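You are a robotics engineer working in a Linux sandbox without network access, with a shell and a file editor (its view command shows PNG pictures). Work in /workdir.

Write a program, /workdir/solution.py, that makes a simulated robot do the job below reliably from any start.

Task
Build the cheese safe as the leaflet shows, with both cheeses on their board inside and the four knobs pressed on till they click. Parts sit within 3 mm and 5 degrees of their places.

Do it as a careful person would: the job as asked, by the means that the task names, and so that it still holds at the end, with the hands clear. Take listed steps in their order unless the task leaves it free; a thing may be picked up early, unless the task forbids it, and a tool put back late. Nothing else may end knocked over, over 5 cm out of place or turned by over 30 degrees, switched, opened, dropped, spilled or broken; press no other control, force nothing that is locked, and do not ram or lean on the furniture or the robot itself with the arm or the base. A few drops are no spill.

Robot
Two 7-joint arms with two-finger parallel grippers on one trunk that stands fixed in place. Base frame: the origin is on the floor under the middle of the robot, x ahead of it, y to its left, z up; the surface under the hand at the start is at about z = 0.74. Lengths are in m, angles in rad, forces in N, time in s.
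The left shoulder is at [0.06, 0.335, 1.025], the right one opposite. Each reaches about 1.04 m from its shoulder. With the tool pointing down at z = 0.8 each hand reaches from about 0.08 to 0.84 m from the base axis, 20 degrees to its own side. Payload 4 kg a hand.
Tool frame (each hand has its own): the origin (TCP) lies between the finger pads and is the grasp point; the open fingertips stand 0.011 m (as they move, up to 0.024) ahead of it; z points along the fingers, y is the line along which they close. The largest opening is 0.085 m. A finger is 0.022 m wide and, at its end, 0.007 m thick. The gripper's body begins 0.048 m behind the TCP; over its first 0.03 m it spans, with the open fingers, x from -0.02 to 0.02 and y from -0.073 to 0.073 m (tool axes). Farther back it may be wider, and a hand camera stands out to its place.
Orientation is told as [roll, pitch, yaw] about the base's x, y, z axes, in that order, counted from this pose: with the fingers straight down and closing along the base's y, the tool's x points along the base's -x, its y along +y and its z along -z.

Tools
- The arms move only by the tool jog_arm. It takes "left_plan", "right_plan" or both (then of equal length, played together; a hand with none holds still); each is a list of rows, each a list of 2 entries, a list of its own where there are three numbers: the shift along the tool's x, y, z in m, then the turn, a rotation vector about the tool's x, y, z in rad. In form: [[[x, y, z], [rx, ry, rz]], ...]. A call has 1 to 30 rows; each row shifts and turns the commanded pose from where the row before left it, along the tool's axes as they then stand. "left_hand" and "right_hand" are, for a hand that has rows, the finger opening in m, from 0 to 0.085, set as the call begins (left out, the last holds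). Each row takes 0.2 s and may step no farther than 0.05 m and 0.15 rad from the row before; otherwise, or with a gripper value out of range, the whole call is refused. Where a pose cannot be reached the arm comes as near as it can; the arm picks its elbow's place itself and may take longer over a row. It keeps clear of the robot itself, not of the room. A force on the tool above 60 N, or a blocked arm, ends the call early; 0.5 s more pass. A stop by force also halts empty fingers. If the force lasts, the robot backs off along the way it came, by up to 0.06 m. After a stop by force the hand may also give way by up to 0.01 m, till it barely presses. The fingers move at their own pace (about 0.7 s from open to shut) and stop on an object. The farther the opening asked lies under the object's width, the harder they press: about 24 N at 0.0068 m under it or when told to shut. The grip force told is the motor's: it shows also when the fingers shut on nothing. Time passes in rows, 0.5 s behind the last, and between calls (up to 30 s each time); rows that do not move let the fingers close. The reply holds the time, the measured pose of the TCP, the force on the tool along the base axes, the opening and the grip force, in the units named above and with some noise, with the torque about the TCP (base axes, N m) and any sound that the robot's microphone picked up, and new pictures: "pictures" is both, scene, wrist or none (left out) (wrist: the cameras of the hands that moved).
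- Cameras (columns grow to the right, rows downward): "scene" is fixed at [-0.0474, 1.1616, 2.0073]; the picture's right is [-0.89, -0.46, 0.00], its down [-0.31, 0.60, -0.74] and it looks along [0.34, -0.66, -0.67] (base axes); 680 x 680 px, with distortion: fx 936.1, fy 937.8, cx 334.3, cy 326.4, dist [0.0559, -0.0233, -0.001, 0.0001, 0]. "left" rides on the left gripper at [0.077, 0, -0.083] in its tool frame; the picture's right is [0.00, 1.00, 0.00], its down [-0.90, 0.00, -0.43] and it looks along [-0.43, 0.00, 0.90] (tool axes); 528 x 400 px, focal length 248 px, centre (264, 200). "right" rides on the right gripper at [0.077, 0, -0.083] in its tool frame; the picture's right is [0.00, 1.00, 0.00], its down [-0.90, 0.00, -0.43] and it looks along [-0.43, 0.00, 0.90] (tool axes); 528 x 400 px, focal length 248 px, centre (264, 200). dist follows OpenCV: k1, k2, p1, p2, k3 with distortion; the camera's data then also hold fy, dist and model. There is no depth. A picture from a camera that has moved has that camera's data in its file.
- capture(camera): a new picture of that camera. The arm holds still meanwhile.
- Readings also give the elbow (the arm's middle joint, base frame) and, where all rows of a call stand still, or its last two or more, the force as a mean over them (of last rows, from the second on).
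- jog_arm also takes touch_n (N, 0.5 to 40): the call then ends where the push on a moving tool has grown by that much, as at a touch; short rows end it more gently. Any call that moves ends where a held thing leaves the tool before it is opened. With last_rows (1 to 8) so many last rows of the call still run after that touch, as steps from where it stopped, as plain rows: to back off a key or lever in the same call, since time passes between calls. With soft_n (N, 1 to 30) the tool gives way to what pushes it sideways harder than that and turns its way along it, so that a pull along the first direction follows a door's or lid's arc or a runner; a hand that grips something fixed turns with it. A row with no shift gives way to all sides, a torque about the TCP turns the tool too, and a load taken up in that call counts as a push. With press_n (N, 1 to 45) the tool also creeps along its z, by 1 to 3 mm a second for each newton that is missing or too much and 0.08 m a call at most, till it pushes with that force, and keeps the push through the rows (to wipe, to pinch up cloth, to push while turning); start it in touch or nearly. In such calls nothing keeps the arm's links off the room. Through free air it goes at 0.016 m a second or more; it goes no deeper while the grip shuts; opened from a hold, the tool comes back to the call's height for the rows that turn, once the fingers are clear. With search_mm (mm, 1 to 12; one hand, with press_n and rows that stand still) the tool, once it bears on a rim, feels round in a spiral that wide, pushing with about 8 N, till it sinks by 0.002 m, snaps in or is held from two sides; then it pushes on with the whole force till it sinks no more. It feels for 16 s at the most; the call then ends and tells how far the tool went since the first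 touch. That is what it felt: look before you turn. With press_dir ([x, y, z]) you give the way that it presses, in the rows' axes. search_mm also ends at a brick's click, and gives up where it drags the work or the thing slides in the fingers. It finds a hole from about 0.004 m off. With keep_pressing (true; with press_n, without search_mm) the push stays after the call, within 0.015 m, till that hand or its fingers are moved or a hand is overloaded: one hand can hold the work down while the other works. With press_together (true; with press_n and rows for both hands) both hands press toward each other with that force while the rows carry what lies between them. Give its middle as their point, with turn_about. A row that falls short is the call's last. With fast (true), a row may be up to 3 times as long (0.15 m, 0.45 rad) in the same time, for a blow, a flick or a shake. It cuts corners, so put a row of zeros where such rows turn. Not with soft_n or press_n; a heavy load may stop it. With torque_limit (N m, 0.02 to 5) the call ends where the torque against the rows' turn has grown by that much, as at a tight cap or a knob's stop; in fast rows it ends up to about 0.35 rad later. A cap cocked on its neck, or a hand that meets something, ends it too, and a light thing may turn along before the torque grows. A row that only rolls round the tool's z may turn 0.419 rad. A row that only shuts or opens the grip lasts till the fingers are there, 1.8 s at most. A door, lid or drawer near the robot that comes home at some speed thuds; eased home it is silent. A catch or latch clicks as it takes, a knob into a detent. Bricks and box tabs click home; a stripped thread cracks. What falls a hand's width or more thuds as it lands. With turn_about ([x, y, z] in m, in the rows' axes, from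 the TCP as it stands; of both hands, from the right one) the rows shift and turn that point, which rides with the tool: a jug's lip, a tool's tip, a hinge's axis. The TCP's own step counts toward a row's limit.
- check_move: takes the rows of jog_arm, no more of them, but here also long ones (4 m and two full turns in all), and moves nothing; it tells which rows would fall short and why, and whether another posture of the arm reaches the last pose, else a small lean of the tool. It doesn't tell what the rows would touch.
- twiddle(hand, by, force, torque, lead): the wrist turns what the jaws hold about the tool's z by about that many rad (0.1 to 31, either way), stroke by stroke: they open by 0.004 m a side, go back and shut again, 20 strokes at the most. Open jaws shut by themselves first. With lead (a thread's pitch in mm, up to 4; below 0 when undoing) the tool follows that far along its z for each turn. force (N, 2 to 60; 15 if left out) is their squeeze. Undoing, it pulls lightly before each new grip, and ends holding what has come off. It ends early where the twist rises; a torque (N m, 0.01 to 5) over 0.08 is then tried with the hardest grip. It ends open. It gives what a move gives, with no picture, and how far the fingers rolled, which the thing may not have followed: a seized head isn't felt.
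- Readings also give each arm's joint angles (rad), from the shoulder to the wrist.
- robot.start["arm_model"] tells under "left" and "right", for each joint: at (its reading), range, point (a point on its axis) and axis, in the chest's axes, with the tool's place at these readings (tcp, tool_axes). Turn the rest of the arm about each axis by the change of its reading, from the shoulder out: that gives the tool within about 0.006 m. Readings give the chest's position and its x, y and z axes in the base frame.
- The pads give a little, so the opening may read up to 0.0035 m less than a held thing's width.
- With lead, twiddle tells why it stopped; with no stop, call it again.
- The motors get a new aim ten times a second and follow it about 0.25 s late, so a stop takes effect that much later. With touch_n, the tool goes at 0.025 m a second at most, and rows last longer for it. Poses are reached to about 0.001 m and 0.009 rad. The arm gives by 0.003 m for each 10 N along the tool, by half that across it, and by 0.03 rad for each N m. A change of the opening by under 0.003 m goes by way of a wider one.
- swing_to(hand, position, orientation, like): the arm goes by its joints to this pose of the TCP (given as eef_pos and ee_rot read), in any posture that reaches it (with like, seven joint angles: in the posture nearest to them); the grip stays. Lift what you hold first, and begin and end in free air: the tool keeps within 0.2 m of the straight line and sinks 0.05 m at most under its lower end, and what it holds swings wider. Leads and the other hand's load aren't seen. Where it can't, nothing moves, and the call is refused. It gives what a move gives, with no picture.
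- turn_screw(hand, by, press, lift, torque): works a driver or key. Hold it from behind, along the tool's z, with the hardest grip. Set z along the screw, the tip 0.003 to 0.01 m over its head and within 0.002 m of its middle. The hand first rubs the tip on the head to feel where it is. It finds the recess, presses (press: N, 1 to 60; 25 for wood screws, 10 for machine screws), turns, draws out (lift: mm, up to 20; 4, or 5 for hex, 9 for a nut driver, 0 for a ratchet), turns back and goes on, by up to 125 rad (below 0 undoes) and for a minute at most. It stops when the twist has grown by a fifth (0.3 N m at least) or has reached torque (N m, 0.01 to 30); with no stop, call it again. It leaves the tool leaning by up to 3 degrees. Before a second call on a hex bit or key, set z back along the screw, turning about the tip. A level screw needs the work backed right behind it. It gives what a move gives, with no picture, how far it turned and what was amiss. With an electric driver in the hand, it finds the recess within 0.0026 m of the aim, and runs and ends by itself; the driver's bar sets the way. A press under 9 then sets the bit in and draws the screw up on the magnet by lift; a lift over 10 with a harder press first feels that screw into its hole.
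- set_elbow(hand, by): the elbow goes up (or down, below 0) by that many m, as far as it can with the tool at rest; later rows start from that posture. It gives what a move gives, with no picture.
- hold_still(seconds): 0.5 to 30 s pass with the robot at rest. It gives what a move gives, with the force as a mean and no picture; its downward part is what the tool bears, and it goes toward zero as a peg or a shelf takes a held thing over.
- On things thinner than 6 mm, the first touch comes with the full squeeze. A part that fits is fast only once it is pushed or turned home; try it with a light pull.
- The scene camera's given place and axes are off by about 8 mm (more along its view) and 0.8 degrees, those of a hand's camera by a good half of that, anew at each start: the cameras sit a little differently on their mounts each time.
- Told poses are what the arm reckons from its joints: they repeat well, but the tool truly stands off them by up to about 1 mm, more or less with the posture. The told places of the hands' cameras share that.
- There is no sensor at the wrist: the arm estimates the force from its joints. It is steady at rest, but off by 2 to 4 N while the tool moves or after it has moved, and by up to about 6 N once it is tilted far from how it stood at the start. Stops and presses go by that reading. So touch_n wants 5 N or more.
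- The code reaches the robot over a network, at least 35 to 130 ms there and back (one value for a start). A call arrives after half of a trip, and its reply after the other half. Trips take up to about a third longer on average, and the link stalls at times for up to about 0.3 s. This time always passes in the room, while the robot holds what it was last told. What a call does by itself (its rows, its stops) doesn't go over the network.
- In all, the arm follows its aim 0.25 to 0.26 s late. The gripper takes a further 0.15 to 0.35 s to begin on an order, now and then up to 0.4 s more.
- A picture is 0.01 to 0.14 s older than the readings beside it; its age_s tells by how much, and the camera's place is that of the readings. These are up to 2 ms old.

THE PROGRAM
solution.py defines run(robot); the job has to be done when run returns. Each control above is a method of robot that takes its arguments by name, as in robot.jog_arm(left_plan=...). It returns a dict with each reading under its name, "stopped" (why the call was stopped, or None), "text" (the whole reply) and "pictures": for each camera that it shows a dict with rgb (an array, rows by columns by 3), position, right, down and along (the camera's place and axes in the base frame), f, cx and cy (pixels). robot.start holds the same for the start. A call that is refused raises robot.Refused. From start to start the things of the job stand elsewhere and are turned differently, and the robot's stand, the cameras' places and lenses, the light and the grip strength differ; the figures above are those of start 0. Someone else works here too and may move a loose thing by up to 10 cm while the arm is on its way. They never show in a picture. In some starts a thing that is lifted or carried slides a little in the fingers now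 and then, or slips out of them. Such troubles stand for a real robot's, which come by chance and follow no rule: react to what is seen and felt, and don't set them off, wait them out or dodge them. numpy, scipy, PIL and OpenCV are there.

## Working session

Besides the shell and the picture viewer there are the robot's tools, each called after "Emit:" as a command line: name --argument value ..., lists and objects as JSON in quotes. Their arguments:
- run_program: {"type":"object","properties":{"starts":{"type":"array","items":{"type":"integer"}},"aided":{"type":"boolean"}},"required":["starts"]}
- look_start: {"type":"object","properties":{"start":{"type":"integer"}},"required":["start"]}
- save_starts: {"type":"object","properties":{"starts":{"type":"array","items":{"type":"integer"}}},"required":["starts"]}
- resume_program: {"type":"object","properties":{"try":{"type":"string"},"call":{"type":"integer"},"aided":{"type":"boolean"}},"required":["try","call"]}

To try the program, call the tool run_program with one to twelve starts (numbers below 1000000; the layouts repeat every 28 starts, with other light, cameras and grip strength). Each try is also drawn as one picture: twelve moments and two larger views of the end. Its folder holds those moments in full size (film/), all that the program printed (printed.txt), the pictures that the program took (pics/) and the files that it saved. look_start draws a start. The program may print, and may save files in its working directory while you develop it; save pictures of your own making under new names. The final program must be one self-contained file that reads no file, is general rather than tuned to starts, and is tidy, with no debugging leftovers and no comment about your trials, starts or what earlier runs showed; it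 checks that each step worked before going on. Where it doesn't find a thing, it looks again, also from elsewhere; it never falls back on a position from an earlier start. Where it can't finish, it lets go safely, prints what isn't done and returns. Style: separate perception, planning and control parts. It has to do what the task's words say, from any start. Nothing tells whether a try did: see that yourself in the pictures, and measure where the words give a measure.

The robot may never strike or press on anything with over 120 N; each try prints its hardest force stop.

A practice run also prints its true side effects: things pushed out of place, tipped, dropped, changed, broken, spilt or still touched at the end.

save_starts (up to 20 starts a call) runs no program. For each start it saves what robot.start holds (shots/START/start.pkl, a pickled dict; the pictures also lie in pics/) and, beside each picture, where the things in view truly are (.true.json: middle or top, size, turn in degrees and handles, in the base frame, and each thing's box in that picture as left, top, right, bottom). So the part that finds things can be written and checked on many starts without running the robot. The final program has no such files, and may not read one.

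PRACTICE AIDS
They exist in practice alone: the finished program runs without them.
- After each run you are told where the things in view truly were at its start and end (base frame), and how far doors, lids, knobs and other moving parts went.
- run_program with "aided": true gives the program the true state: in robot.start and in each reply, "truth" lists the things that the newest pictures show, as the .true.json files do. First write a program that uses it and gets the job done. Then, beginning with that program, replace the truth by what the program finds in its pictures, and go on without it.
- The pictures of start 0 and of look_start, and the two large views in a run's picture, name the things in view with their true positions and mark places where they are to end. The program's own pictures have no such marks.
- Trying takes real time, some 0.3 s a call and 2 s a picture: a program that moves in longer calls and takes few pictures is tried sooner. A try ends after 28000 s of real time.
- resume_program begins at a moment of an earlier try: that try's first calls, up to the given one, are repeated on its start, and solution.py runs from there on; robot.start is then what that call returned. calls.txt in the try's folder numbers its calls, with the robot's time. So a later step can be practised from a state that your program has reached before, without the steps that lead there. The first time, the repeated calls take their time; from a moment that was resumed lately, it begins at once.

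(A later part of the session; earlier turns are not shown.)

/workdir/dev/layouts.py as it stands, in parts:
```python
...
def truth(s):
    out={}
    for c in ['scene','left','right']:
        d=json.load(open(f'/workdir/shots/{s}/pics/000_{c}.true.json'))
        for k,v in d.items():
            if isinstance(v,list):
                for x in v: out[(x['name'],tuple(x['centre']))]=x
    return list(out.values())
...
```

```bash
cd /workdir; cat dev/src/40_linkage.py; cat dev/trace.py dev/util.py dev/lib.py dev/t2.py dev/layouts.py
```

```text
# ======================================================================================
# Planning
# ======================================================================================

class Linkage:
    """The joints of one arm: where they put the tool, and which angles reach a pose."""

    REACH = 0.726
    WRIST = 0.31
    BENT = np.array([0, 0.6, 0, 1.3, 0, 1.2, 0])
    ELBOW_UP = np.array([1, 1, 0, 1, 1, 1, 1])

    def __init__(self, model, chest):
        self.rest = np.array(model["at"])
        self.low, self.high = np.array(model["range"]).T
        self.points = apply(chest, model["point"])
        self.axes = unit(np.array(model["axis"]) @ chest[:3, :3].T)
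        self.tool = chest @ pose(model["tcp"], turn(turn_vector(np.array(model["tool_axes"]).T)))
        self.shoulder = self.points[1]

    def forward(self, angles):
        """The tool's pose and its Jacobian."""
        rotation, shift, axes, points = np.eye(3), np.zeros(3), [], []
        for axis, point, change in zip(self.axes, self.points, angles - self.rest):
            axes.append(rotation @ axis)
            points.append(rotation @ point + shift)
            rotation = rotation @ turn(axis * change)
            shift = points[-1] - rotation @ point
        tool = pose(shift, rotation) @ self.tool
        return tool, np.vstack([np.cross(axes, tool[:3, 3] - points).T, np.transpose(axes)])

    def solve(self, target, angles, joints=np.ones(7)):
        """The angles nearest to the given ones that reach the target, or None."""
        for _ in range(40):
            tool, jacobian = self.forward(angles)
            error = np.r_[target[:3, 3] - tool[:3, 3], turn_vector(target[:3, :3] @ tool[:3, :3].T)]
            if np.abs(error).max() < 1e-3:
                return angles
            jacobian = jacobian * joints
            step = jacobian.T @ np.linalg.solve(jacobian @ jacobian.T + 1e-5 * np.eye(6), error)
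            angles = angles + step * min(1, 0.5 / np.abs(step).max())
        return None

    def allows(self, angles):
        margin = np.array([0.1, 0.1, 0.1, 0.02, 0.1, 0.08, 0.15])
        return angles is not None and np.all((angles > self.low + margin) & (angles < self.high - margin))

    def posture(self, target):
        """The elbow-up angles that reach the target, or None."""
        angles = self.BENT.copy()
        angles[0] = (self.bearing(target) - self.bearing(self.forward(angles)[0])) * self.axes[0, 2]
        tool, jacobian = self.forward(angles)
        angles[6] = wrapped(yaw_of(target @ inverse(tool))) * np.sign(jacobian[5, 6])
        angles = self.solve(target, angles, self.ELBOW_UP)
        return wrapped(angles) if angles is not None and self.allows(wrapped(angles)) else None

    def stretch(self, tool):
        """From the shoulder to the wrist."""
        return tool[..., :3, 3] - self.WRIST * tool[..., :3, 2] - self.shoulder

    def bearing(self, tool):
        stretch = self.stretch(tool)
        return np.arctan2(stretch[..., 1], stretch[..., 0])

    def eased(self, tool):
        """The pose, leaned about its TCP as little as it takes to come within reach."""
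        for _ in range(60):
            stretch = self.stretch(tool)
            if np.linalg.norm(stretch) <= self.REACH:
                break
            tool = turned(tool, unit(np.cross(tool[:3, 2], stretch)) * DEG, tool[:3, 3])
        return tool


# ---- dev only: logging and replay ----
import pickle as _pickle, os as _os, time as _time, traceback as _traceback
class _Trace:
    def __init__(s, robot, replay=None, upto=0):
        s._r = robot; s.Refused = robot.Refused; s.log = []; s.pre = []
        s.start = robot.start
        if replay:
            import sys; sys.path.insert(0, '/workdir/dev')
            from util import load_log
            old = load_log(replay); s.start = old[0][2]; s.pre = []
            for e in old[1:]:
                if e[3] <= upto: s.pre.append(e)
        s.n = 0; s.log.append(('start', {}, s._slim(s.start), 0))
        s.fed = len(s.pre)
    def _slim(s, o):
        if not isinstance(o, dict): return o
        o = dict(o)
        if o.get('pictures'):
            o['pictures'] = {k: {**{a: b for a, b in p.items() if a != 'rgb'}, 'png': cv2.imencode('.png', p['rgb'])[1]} for k, p in o['pictures'].items()}
        return o
    def __getattr__(s, name):
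        def call(**kw):
            s.n += 1
            if s.pre:
                e = s.pre.pop(0); assert e[0] == name, (e[0], name, s.n); o = e[2]
                if isinstance(o, str): s.log.append((name, kw, o, s.n)); raise s.Refused(o)
            else:
                try: o = getattr(s._r, name)(**kw)
                except s.Refused as error:
                    s.log.append((name, kw, str(error), s.n)); raise
            s.log.append((name, kw, s._slim(o), s.n)); _STATE['n'] = s.n
            return o
        return call
_STATE = {'n': 0}
_run = run
def run(robot):
    t = _Trace(robot, *_RESUME); t0 = _time.time(); c0 = _time.process_time()
    try: _run(t)
    except Exception: print(_traceback.format_exc())
    finally:
        _pickle.dump(t.log, open('log.pkl', 'wb'))
        if '_NOTES' in globals(): open('notes.txt', 'w').write('\n'.join(_NOTES))
        print('calls', t.n, 'real %.0f cpu %.0f' % (_time.time() - t0, _time.process_time() - c0))
import pickle,numpy as np,cv2
def shots(run):
    L=pickle.load(open(f'/workdir/runs/{run}/log.pkl','rb'));out=[]
    for e in L:
        for k,p in (e['out'].get('pictures') or {}).items():
            out.append(dict(tag=e['tag'],side=k,pic=p,out=e['out']))
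    return out
def show(ims,name='a',cols=2,scale=1,gamma=0.8,labels=None):
    o=[]
    for i,im in enumerate(ims):
        im=(255*(im/255.)**gamma).astype(np.uint8)
        im=cv2.resize(np.ascontiguousarray(im[...,::-1]),None,fx=scale,fy=scale,interpolation=cv2.INTER_CUBIC)
        cv2.putText(im,str(labels[i] if labels is not None else i),(4,18),0,0.6,(0,0,255),2);o.append(im)
    H=max(x.shape[0] for x in o);W=max(x.shape[1] for x in o)
    o=[cv2.copyMakeBorder(x,0,H-x.shape[0],0,W-x.shape[1],0) for x in o]
    while len(o)%cols:o.append(o[0]*0)
    cv2.imwrite(f'/workdir/dev/{name}.png',np.vstack([np.hstack(o[i:i+cols]) for i in range(0,len(o),cols)]))
import glob
def rundir(run):
    return glob.glob(f'/workdir/runs/{int(run):03d}_*')[0] if str(run).isdigit() else f'/workdir/runs/{run}'
def load_log(run):
    L=pickle.load(open(rundir(run)+'/log.pkl','rb'))
    for e in L:
        if isinstance(e[2],dict):
            for p in (e[2].get('pictures') or {}).values():
                if 'png' in p: p['rgb']=cv2.imdecode(p.pop('png'),1)
    return L
def pics(run):
    return [dict(n=e[3],side=k,pic=p,out=e[2]) for e in load_log(run)[1:] if isinstance(e[2],dict) for k,p in (e[2].get('pictures') or {}).items()]
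import glob,time
from util import *
from layouts import truth
exec(compile(''.join(open(f).read() for f in sorted(glob.glob('/workdir/dev/src/*.py'))),'/tmp/src.py','exec'))
open('/tmp/src.py','w').write(''.join(open(f).read() for f in sorted(glob.glob('/workdir/dev/src/*.py'))))
RUNS=['010_start35','010_start47','010_start52']+[f'011_start{n}' for n in (29,33,39,43,45,48,51,54)]
def tool_of(o,side): return pose(o[side+'_eef_pos'],Rotation.from_euler('xyz',o[side+'_ee_rot']).as_matrix()@np.diag([-1.,1,-1]))
def views_of(S,cams=None):
    cams=cams or {'left':Camera(),'right':Camera()}
    return [View(s['pic'],cams[s['side']],tool_of(s['out'],s['side']),s['out'][s['side']+'_width']) for s in S],cams
def draw(view,things,others=(),scale=2,crop=None,gamma=0.7):
    im=cv2.resize((255*(view.rgb/255)**gamma).astype(np.uint8),None,fx=scale,fy=scale,interpolation=cv2.INTER_CUBIC)
    e=Edges(view,things,others,3)
    if len(e.points):
        _,tr=e.nearest(np.zeros(len(e.points)),0.8);uv=view.project(e.points)
        for u,t in zip(uv,tr): cv2.circle(im,tuple(np.round(((u+.5)*scale-.5)*16).astype(int).tolist()),12,(0,255,255) if t>.4 else (255,0,255),-1,cv2.LINE_AA,4)
        if crop:
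            c=np.clip(((uv.min(0)+uv.max(0))/2).astype(int),crop,view.size-crop);im=im[(c[1]-crop)*scale:(c[1]+crop)*scale,(c[0]-crop)*scale:(c[0]+crop)*scale]
    return im
from lib import *
import lib,sys
LOG=[]
lib._log=lambda n,sc,f,m:LOG.append(f'{n} {sc:.2f}/{f.support:.2f}')
lib._log2=lambda x:LOG.append(str([float(a) for a in x]))
lib._log3=lambda c,g,si:print('   cal',(c.mount[:3,3]*1e3).round(1),(turn_vector(c.mount[:3,:3])*1e3).round(1),[round(float(x[2,3]*1e3),1) for x in g],len(si))
ims=[];import pickle
for r in [RUNS[int(i)] for i in sys.argv[1:]]:
    V,cams=views_of(pics(r));t0=time.time();B=Bench();LOG.clear();print(r)
    miss=B.discover(V);T=truth(int(r.split('start')[1])%28);err=[]
    for t in T:
        c=min(B.things,key=lambda x:np.linalg.norm(x.centre-t['centre']));s=c.shape.symmetry
        err.append((np.linalg.norm((c.centre-t['centre'])[:2])*1e3,abs(wrapped((yaw_of(c.pose)-t['yaw']*DEG)*s))/max(s,1)/DEG))
    print('  ',miss,'max err',np.max(err,axis=0).round(1),'h',round(B.height,4),'table',B.outline.min(0).round(2),B.outline.max(0).round(2),round(time.time()-t0,1));print('  ',', '.join(l for l in LOG if l[0]=='[' or 'leaf' in l))
    pickle.dump(([(t.name,t.pose) for t in B.things],B.outline),open(f'/tmp/bench_{r}.pkl','wb'))
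import json,pickle,numpy as np,cv2
def truth(s):
    out={}
    for c in ['scene','left','right']:
        d=json.load(open(f'/workdir/shots/{s}/pics/000_{c}.true.json'))
        for k,v in d.items():
            if isinstance(v,list):
                for x in v: out[(x['name'],tuple(x['centre']))]=x
    return list(out.values())
if __name__=='__main__':
    for s in range(28):
        T=truth(s)
        st=pickle.load(open(f'shots/{s}/start.pkl','rb'))
        print('start',s,'L',st['left_eef_pos'],'R',st['right_eef_pos'],'chest',st['chest position'], 'cam',st['pictures']['scene']['position'])
        names=sorted(set(t['name'] for t in T))
        for n in names:
            print('   ',n,[ (t['centre'][0],t['centre'][1],t['yaw']) for t in T if t['name']==n], set(tuple(t['size']) for t in T if t['name']==n), set(tuple(t['foot_top_z']) for t in T if t['name']==n))
```

View /workdir/start0/pics/000_scene.png

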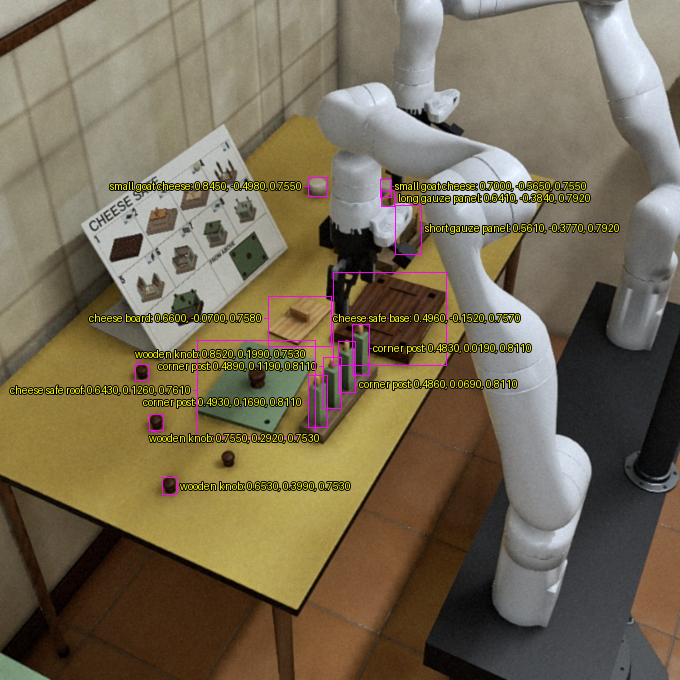

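```bash
cd /workdir; cat dev/exp/base.py dev/exp/survey.py dev/exp/e3.py dev/exp/e4.py; ls runs; python -c "
import sys; sys.path.insert(0,'dev')
from layouts import truth
for t in truth(0): print(t)
"
```

```text
import numpy as np, cv2, pickle, time
from scipy.spatial.transform import Rotation as Rot
R0=np.diag([-1.,1,-1])
def rv2m(v): return Rot.from_rotvec(v).as_matrix()
def m2rv(R): return Rot.from_matrix(R).as_rotvec()
def rot(rpy): return Rot.from_euler('xyz',rpy).as_matrix()@R0
def ori(yaw,lean=(0,0)):
    """yaw in deg; lean: horizontal rotation vector in deg"""
    return rv2m(np.radians([lean[0],lean[1],0]))@rv2m([0,0,np.radians(yaw)])@R0
def oy(yaw,pitch=0,roll=0):
    return rv2m([0,0,np.radians(yaw)])@rv2m([0,np.radians(pitch),0])@rv2m([np.radians(roll),0,0])@R0
class Kin:
    def __init__(s,m,chest):
        s.at=np.array(m['at']);s.pt=np.array(m['point'])+chest;s.ax=np.array(m['axis']);s.ax/=np.linalg.norm(s.ax,axis=1)[:,None]
        s.tcp=np.array(m['tcp'])+chest;s.R=np.array(m['tool_axes']).T;s.lim=np.array(m['range'])
    def fk(s,q):
        R=np.eye(3);t=np.zeros(3);A=[];P=[]
        for i in range(7):
            A.append(R@s.ax[i]);P.append(R@s.pt[i]+t)
            Ri=cv2.Rodrigues(s.ax[i]*(q[i]-s.at[i]))[0]
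            t=t+R@(s.pt[i]-Ri@s.pt[i]);R=R@Ri
        p=R@s.tcp+t;A=np.array(A);P=np.array(P)
        return p,R@s.R,np.vstack([np.cross(A,p-P).T,A.T])
    def ik(s,p,R,q=None):
        best=None
        for q7 in ([-2,0,2] if q is None else [None]):
            x=np.array([0,0.6,0,1.3,0,1.2,q7]) if q is None else np.array(q)
            for it in range(100):
                pp,RR,J=s.fk(x);e=np.r_[p-pp,m2rv(R@RR.T)]
                W=np.diag([1,1,0.1,1,0.5,1,1.])
                d=W@J.T@np.linalg.solve(J@W@J.T+1e-4*np.eye(6),e)
                d*=min(1,0.4/max(abs(d).max(),1e-9))
                x=np.clip(x+d,s.lim[:,0],s.lim[:,1])
                if abs(e).max()<1e-5:break
            c=np.linalg.norm(e)*100+abs(x[2])+abs(x[4])
            if best is None or c<best[0]:best=(c,x,np.linalg.norm(e))
        return best[1],best[2]
LOG=[]
class Arm:
    def __init__(s,robot,side):
        s.r=robot;s.side=side;s.out=robot.start;s.sync()
        if 'arm_model' in robot.start: s.kin=Kin(robot.start['arm_model'][side],np.array(robot.start['chest position']))
    def meas(s): return np.array(s.out[s.side+'_eef_pos']),rot(s.out[s.side+'_ee_rot'])
    def sync(s): s.p,s.R=s.meas()
    def rep(s,tag=''):
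        o=s.out;p,R=s.meas();k=s.side
        print(tag,k[0],'t%.1f'%o['time'],np.round(s.p,4),'err',np.round((p-s.p)*1e3,1),np.round(m2rv(R@s.R.T)*1e3,0),'q',np.round(o[k+'_joint angles'],2),'F',o[k+'_force'],'w',o[k+'_width'],o[k+'_finger_force'],o['stopped'] or '', [l for l in o['text'].split('\n') if ':' not in l or l.split(':')[0] in('sound','sounds')])
        LOG.append(dict(tag=tag,side=k,cmd=(s.p.copy(),s.R.copy()),out=o))
    def swing(s,p,R,tag='swing'):
        q,e=s.kin.ik(np.array(p),R)
        s.out=s.r.swing_to(hand=s.side,position=list(map(float,p)),orientation=list(map(float,Rot.from_matrix(R@R0.T).as_euler('xyz'))),like=list(map(float,q)))
        s.p=np.array(p,float);s.R=R;print('like',np.round(q,2),e);s.rep(tag)
    def go(s,p=None,R=None,tag='',still=2,step=0.045,w=None,pic=False,**kw):
        R=s.R if R is None else R;p=s.p if p is None else np.array(p,float)
        rv=m2rv(s.R.T@R)
        n=int(max(np.ceil(np.linalg.norm(p-s.p)/step),np.ceil(np.linalg.norm(rv)/0.14),1))
        rows=[];Rc=s.R.copy();d=(p-s.p)/n
        for i in range(n):
            rows.append([list(map(float,Rc.T@d)),list(map(float,rv/n))]);Rc=Rc@rv2m(rv/n)
        rows+=[[[0,0,0],[0,0,0]]]*still
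        if w is not None: kw[s.side+'_hand']=w
        if pic: kw['pictures']='wrist'
        s.out=s.r.jog_arm(**{s.side+'_plan':rows},**kw)
        s.p=p;s.R=R;s.rep(tag)
        pm,Rm=s.meas()
        if s.out['stopped'] or np.linalg.norm(pm-p)>0.006 or np.linalg.norm(m2rv(Rm@R.T))>0.03: s.sync()
        return s.out
    def up(s,dz,**kw): return s.go(s.p+[0,0,dz],**kw)
    def cam(s,tag,name=None):
        o=s.r.capture(camera=name or s.side);LOG.append(dict(tag=tag,side=name or s.side,out=o));return o
def save(): pickle.dump(LOG,open('log.pkl','wb'))
DOWN=np.diag([-1.,1,-1])
def run(robot):
    st=robot.start;chest=pose(st['chest position'],np.array(st['chest axes']).T)
    L={s:Linkage(st['arm_model'][s],chest) for s in('left','right')}
    def swing(s,T):
        q=L[s].posture(T)
        o=robot.swing_to(hand=s,position=T[:3,3].tolist(),orientation=Rotation.from_matrix(T[:3,:3]@DOWN).as_euler('xyz').tolist(),like=q.tolist())
        d=np.abs(np.array(o[s+'_joint angles'])-q).max()
        if d>0.1 or o['stopped']: print(s,np.round(q,2),o[s+'_joint angles'],o['stopped'])
    def look(s): robot.jog_arm(**{s+'_plan':[[[0,0,0],[0,0,0]]]},pictures='wrist')
    park=lambda g:hand_pose((.36,g*.56,1.08),g*.6)
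    swing('right',park(-1))
    for s,g,y in(('left',1,.15),('right',-1,-.30)):
        for p,h,pi in (((.62,.06,1.12),0,25),((.66,.02,1.04),-90,10),((.62,-.04,1.02),90,10),((.56,-.12,1.02),-140,0)):
            swing(s,hand_pose((p[0],y+g*p[1],p[2]),g*h*DEG,pi*DEG));look(s)
        swing(s,park(g))
def run(robot):
  try:
    T=robot.start['truth'];g=lambda n:[t for t in T if t['name']==n]
    L=Arm(robot,'left');R=Arm(robot,'right')
    L.swing([0.40,0.45,1.05],oy(180))
    R.swing([0.55,-0.35,1.0],oy(180))
    R.go([0.62,-0.15,1.10],oy(180,-10),pic=True,tag='leaflet');R.go([0.62,-0.15,1.10],oy(100,-0),pic=True,tag='leaflet')
    # far panel with a leaning hand
    pn=max(g('long gauze panel'),key=lambda t:t['centre'][0]);c=np.array(pn['centre']);c[2]=0.836-0.010
    lean=rv2m([0,np.radians(-10),0]);Q=lean@oy(pn['yaw']+180);z=Q[:,2];p=c-z*0.016
    R.go([0.70,c[1],0.93],Q,w=0.03);R.go(p-z*0.05,Q,pic=True,tag='over far');R.go(p,Q,step=0.01,pic=True,tag='at far')
    R.go(w=0.006,still=5,tag='light');R.go(w=0.0,still=5,tag='full',pic=True)
    for i in range(5): R.go(R.p-z*0.005,tag='draw')
    R.go(R.p-z*0.01,pic=True,tag='out');R.go(R.p-z*0.06+[-0.02,0,0],pic=True,tag='slot')
    R.go([0.66,c[1],0.97],oy(pn['yaw']+180),pic=True,tag='held')
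    R.go([0.45,-0.55,0.97],oy(180));R.go([0.45,-0.55,0.85],oy(180),pic=True,tag='held');R.up(-0.02,touch_n=6,still=0);R.go(w=0.04,still=4);R.up(0.15,pic=True,tag='let go')
    # board into the base, then slide the base
    bd=g('cheese board')[0];b=g('cheese safe base')[0];c=np.array(bd['centre']);c[2]=0.777
    y=(bd['yaw']-90)%180+90;Q=oy(y,0)
    R.go([0.6,-0.5,0.93],Q,w=0.05);R.go(c+[0,0,0.06],Q,pic=True,tag='board');R.go(c,pic=True,tag='board');R.go(w=0,still=5,pic=True,tag='board held');R.up(0.06)
    R.go([0.6,-0.5,0.93]);yb=(b['yaw']-90-90)%180+90;cb=np.array(b['centre']);cb[2]=0.93
    R.go(cb,oy(yb));cb[2]=0.777+0.029+0.012;R.go(cb,pic=True,tag='board over');R.up(-0.015,touch_n=6,still=0,tag='board in')
    R.go(pic=True,tag='seated')
    for i in range(4): R.go(R.p+[-0.02,0,0],step=0.005,tag='slide')
    R.go(R=oy(yb+15),tag='turn',pic=True);R.go(w=0.05,still=4);R.up(0.15,pic=True,tag='slid')
    # is the panel rack loose?
    pn=min(g('short gauze panel'),key=lambda t:t['centre'][0]);c=np.array(pn['centre'])
    R.go([c[0]-0.07,c[1]-0.05,0.93],oy(180),w=0.0);R.go([c[0]-0.07,c[1]-0.05,0.772],oy(180))
    R.go(R.p+[0.05,0,0],touch_n=12,still=0,tag='push rack');R.go(R.p+[-0.03,0,0]);R.up(0.15,w=0.085,pic=True,tag='rack')
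  finally: save()
def run(robot):
  try:
    T=robot.start['truth'];g=lambda n:[t for t in T if t['name']==n]
    L=Arm(robot,'left');R=Arm(robot,'right')
    L.swing([0.40,0.45,1.05],oy(180))
    R.swing([0.55,-0.35,1.0],oy(180))
    bd=g('cheese board')[0];b=g('cheese safe base')[0];c=np.array(bd['centre']);c[2]=0.777
    y=(bd['yaw']-180)%180+180;y=y-180 if y>300 else y;Q=oy(y,0)
    R.go(c+[0,0,0.15],Q,w=0.07,pic=True,tag='board');R.go(c+[0,0,0.06],Q,pic=True,tag='board');R.go(c,pic=True,tag='board');R.go(w=0,still=5,pic=True,tag='board held');R.up(0.1)
    yb=(b['yaw']-90)%180+90;cb=np.array(b['centre']);cb[2]=0.85
    R.go(cb,oy(yb));cb[2]=0.777+0.029+0.012;R.go(cb,pic=True,tag='board over');R.up(-0.015,touch_n=6,still=0,tag='board in')
    R.go(pic=True,tag='seated')
    for i in range(5): R.go(R.p+[-0.022,0,0],step=0.005,tag='slide')
    R.go(R=oy(yb+16),tag='turn',pic=True);R.go(R=oy(yb+35),tag='turn',pic=True);R.go(w=0.07,still=4);R.up(0.1,pic=True,tag='slid')
    R.go([0.6,-0.15,1.05],oy(180,20),w=0.085,pic=True,tag='leaflet');R.go([0.68,-0.15,1.05],oy(180,35),pic=True,tag='leaflet');R.go([0.68,-0.3,1.05],oy(90,10),pic=True,tag='leaflet')
    pn=min(g('short gauze panel'),key=lambda t:t['centre'][0]);c=np.array(pn['centre']);a=np.radians(pn['yaw']+90);d=np.array([np.cos(a),np.sin(a),0]);c[2]=0.772
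    R.go(c-d*0.05+[0,0,0.15],oy(180+pn['yaw']+90),w=0.0);R.go(c-d*0.05)
    R.go(R.p+d*0.04,touch_n=15,still=0,tag='push rack');R.go(R.p-d*0.02);R.up(0.15,w=0.085,pic=True,tag='rack')
  finally: save()
002_start1
004_start0
005_start0
006_start0
007_start0
008_start19
009_start24
010_start35
010_start47
010_start52
011_start29
011_start33
011_start39
011_start43
011_start45
011_start48
011_start51
011_start54
{'name': 'cheese safe base', 'centre': [0.496, -0.152, 0.757], 'size': [0.206, 0.158, 0.034], 'yaw': -88.0, 'tilt': 0, 'foot_top_z': [0.74, 0.774], 'box': [230, 74, 383, 188]}
{'name': 'corner post', 'centre': [0.493, 0.169, 0.811], 'size': [0.022, 0.022, 0.127], 'yaw': -94.0, 'tilt': 0, 'foot_top_z': [0.748, 0.875], 'box': [516, 125, 528, 129]}
{'name': 'corner post', 'centre': [0.489, 0.119, 0.811], 'size': [0.022, 0.022, 0.127], 'yaw': -94.0, 'tilt': 0, 'foot_top_z': [0.748, 0.875], 'box': [482, 123, 528, 151]}
{'name': 'corner post', 'centre': [0.486, 0.069, 0.811], 'size': [0.022, 0.022, 0.127], 'yaw': -94.0, 'tilt': 0, 'foot_top_z': [0.748, 0.875], 'box': [449, 121, 528, 152]}
{'name': 'corner post', 'centre': [0.483, 0.019, 0.811], 'size': [0.022, 0.022, 0.127], 'yaw': -94.0, 'tilt': 0, 'foot_top_z': [0.748, 0.875], 'box': [411, 119, 482, 149]}
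{'name': 'short gauze panel', 'centre': [0.561, -0.377, 0.792], 'size': [0.1, 0.006, 0.088], 'yaw': -95.0, 'tilt': 0, 'foot_top_z': [0.748, 0.836], 'box': [105, 173, 193, 200]}
{'name': 'short gauze panel', 'centre': [0.601, -0.381, 0.792], 'size': [0.1, 0.006, 0.088], 'yaw': -95.0, 'tilt': 0, 'foot_top_z': [0.748, 0.836], 'box': [110, 196, 194, 225]}
{'name': 'long gauze panel', 'centre': [0.641, -0.384, 0.792], 'size': [0.148, 0.006, 0.088], 'yaw': -95.0, 'tilt': 0, 'foot_top_z': [0.748, 0.836], 'box': [98, 219, 208, 249]}
{'name': 'long gauze panel', 'centre': [0.681, -0.388, 0.792], 'size': [0.148, 0.006, 0.088], 'yaw': -95.0, 'tilt': 0, 'foot_top_z': [0.748, 0.836], 'box': [103, 235, 209, 269]}
{'name': 'cheese board', 'centre': [0.66, -0.07, 0.758], 'size': [0.124, 0.072, 0.036], 'yaw': 85.0, 'tilt': 0, 'foot_top_z': [0.74, 0.776], 'box': [304, 202, 379, 243]}
{'name': 'small goat cheese', 'centre': [0.845, -0.498, 0.755], 'size': [0.045, 0.045, 0.03], 'yaw': 128.0, 'tilt': 0, 'foot_top_z': [0.74, 0.77]}
{'name': 'small goat cheese', 'centre': [0.7, -0.565, 0.755], 'size': [0.045, 0.045, 0.03], 'yaw': 81.0, 'tilt': 0, 'foot_top_z': [0.74, 0.77], 'box': [62, 231, 93, 256]}
{'name': 'cheese safe roof', 'centre': [0.643, 0.126, 0.761], 'size': [0.2, 0.15, 0.042], 'yaw': -85.0, 'tilt': 0, 'foot_top_z': [0.74, 0.782], 'box': [388, 170, 524, 254]}
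{'name': 'wooden knob', 'centre': [0.852, 0.199, 0.753], 'size': [0.023, 0.023, 0.026], 'yaw': -37.0, 'tilt': 0, 'foot_top_z': [0.74, 0.766], 'box': [447, 295, 463, 310]}
{'name': 'wooden knob', 'centre': [0.755, 0.292, 0.753], 'size': [0.023, 0.023, 0.026], 'yaw': 162.0, 'tilt': 0, 'foot_top_z': [0.74, 0.766], 'box': [508, 259, 528, 274]}
{'name': 'wooden knob', 'centre': [0.653, 0.399, 0.753], 'size': [0.023, 0.023, 0.026], 'yaw': -153.0, 'tilt': 0, 'foot_top_z': [0.74, 0.766]}
```

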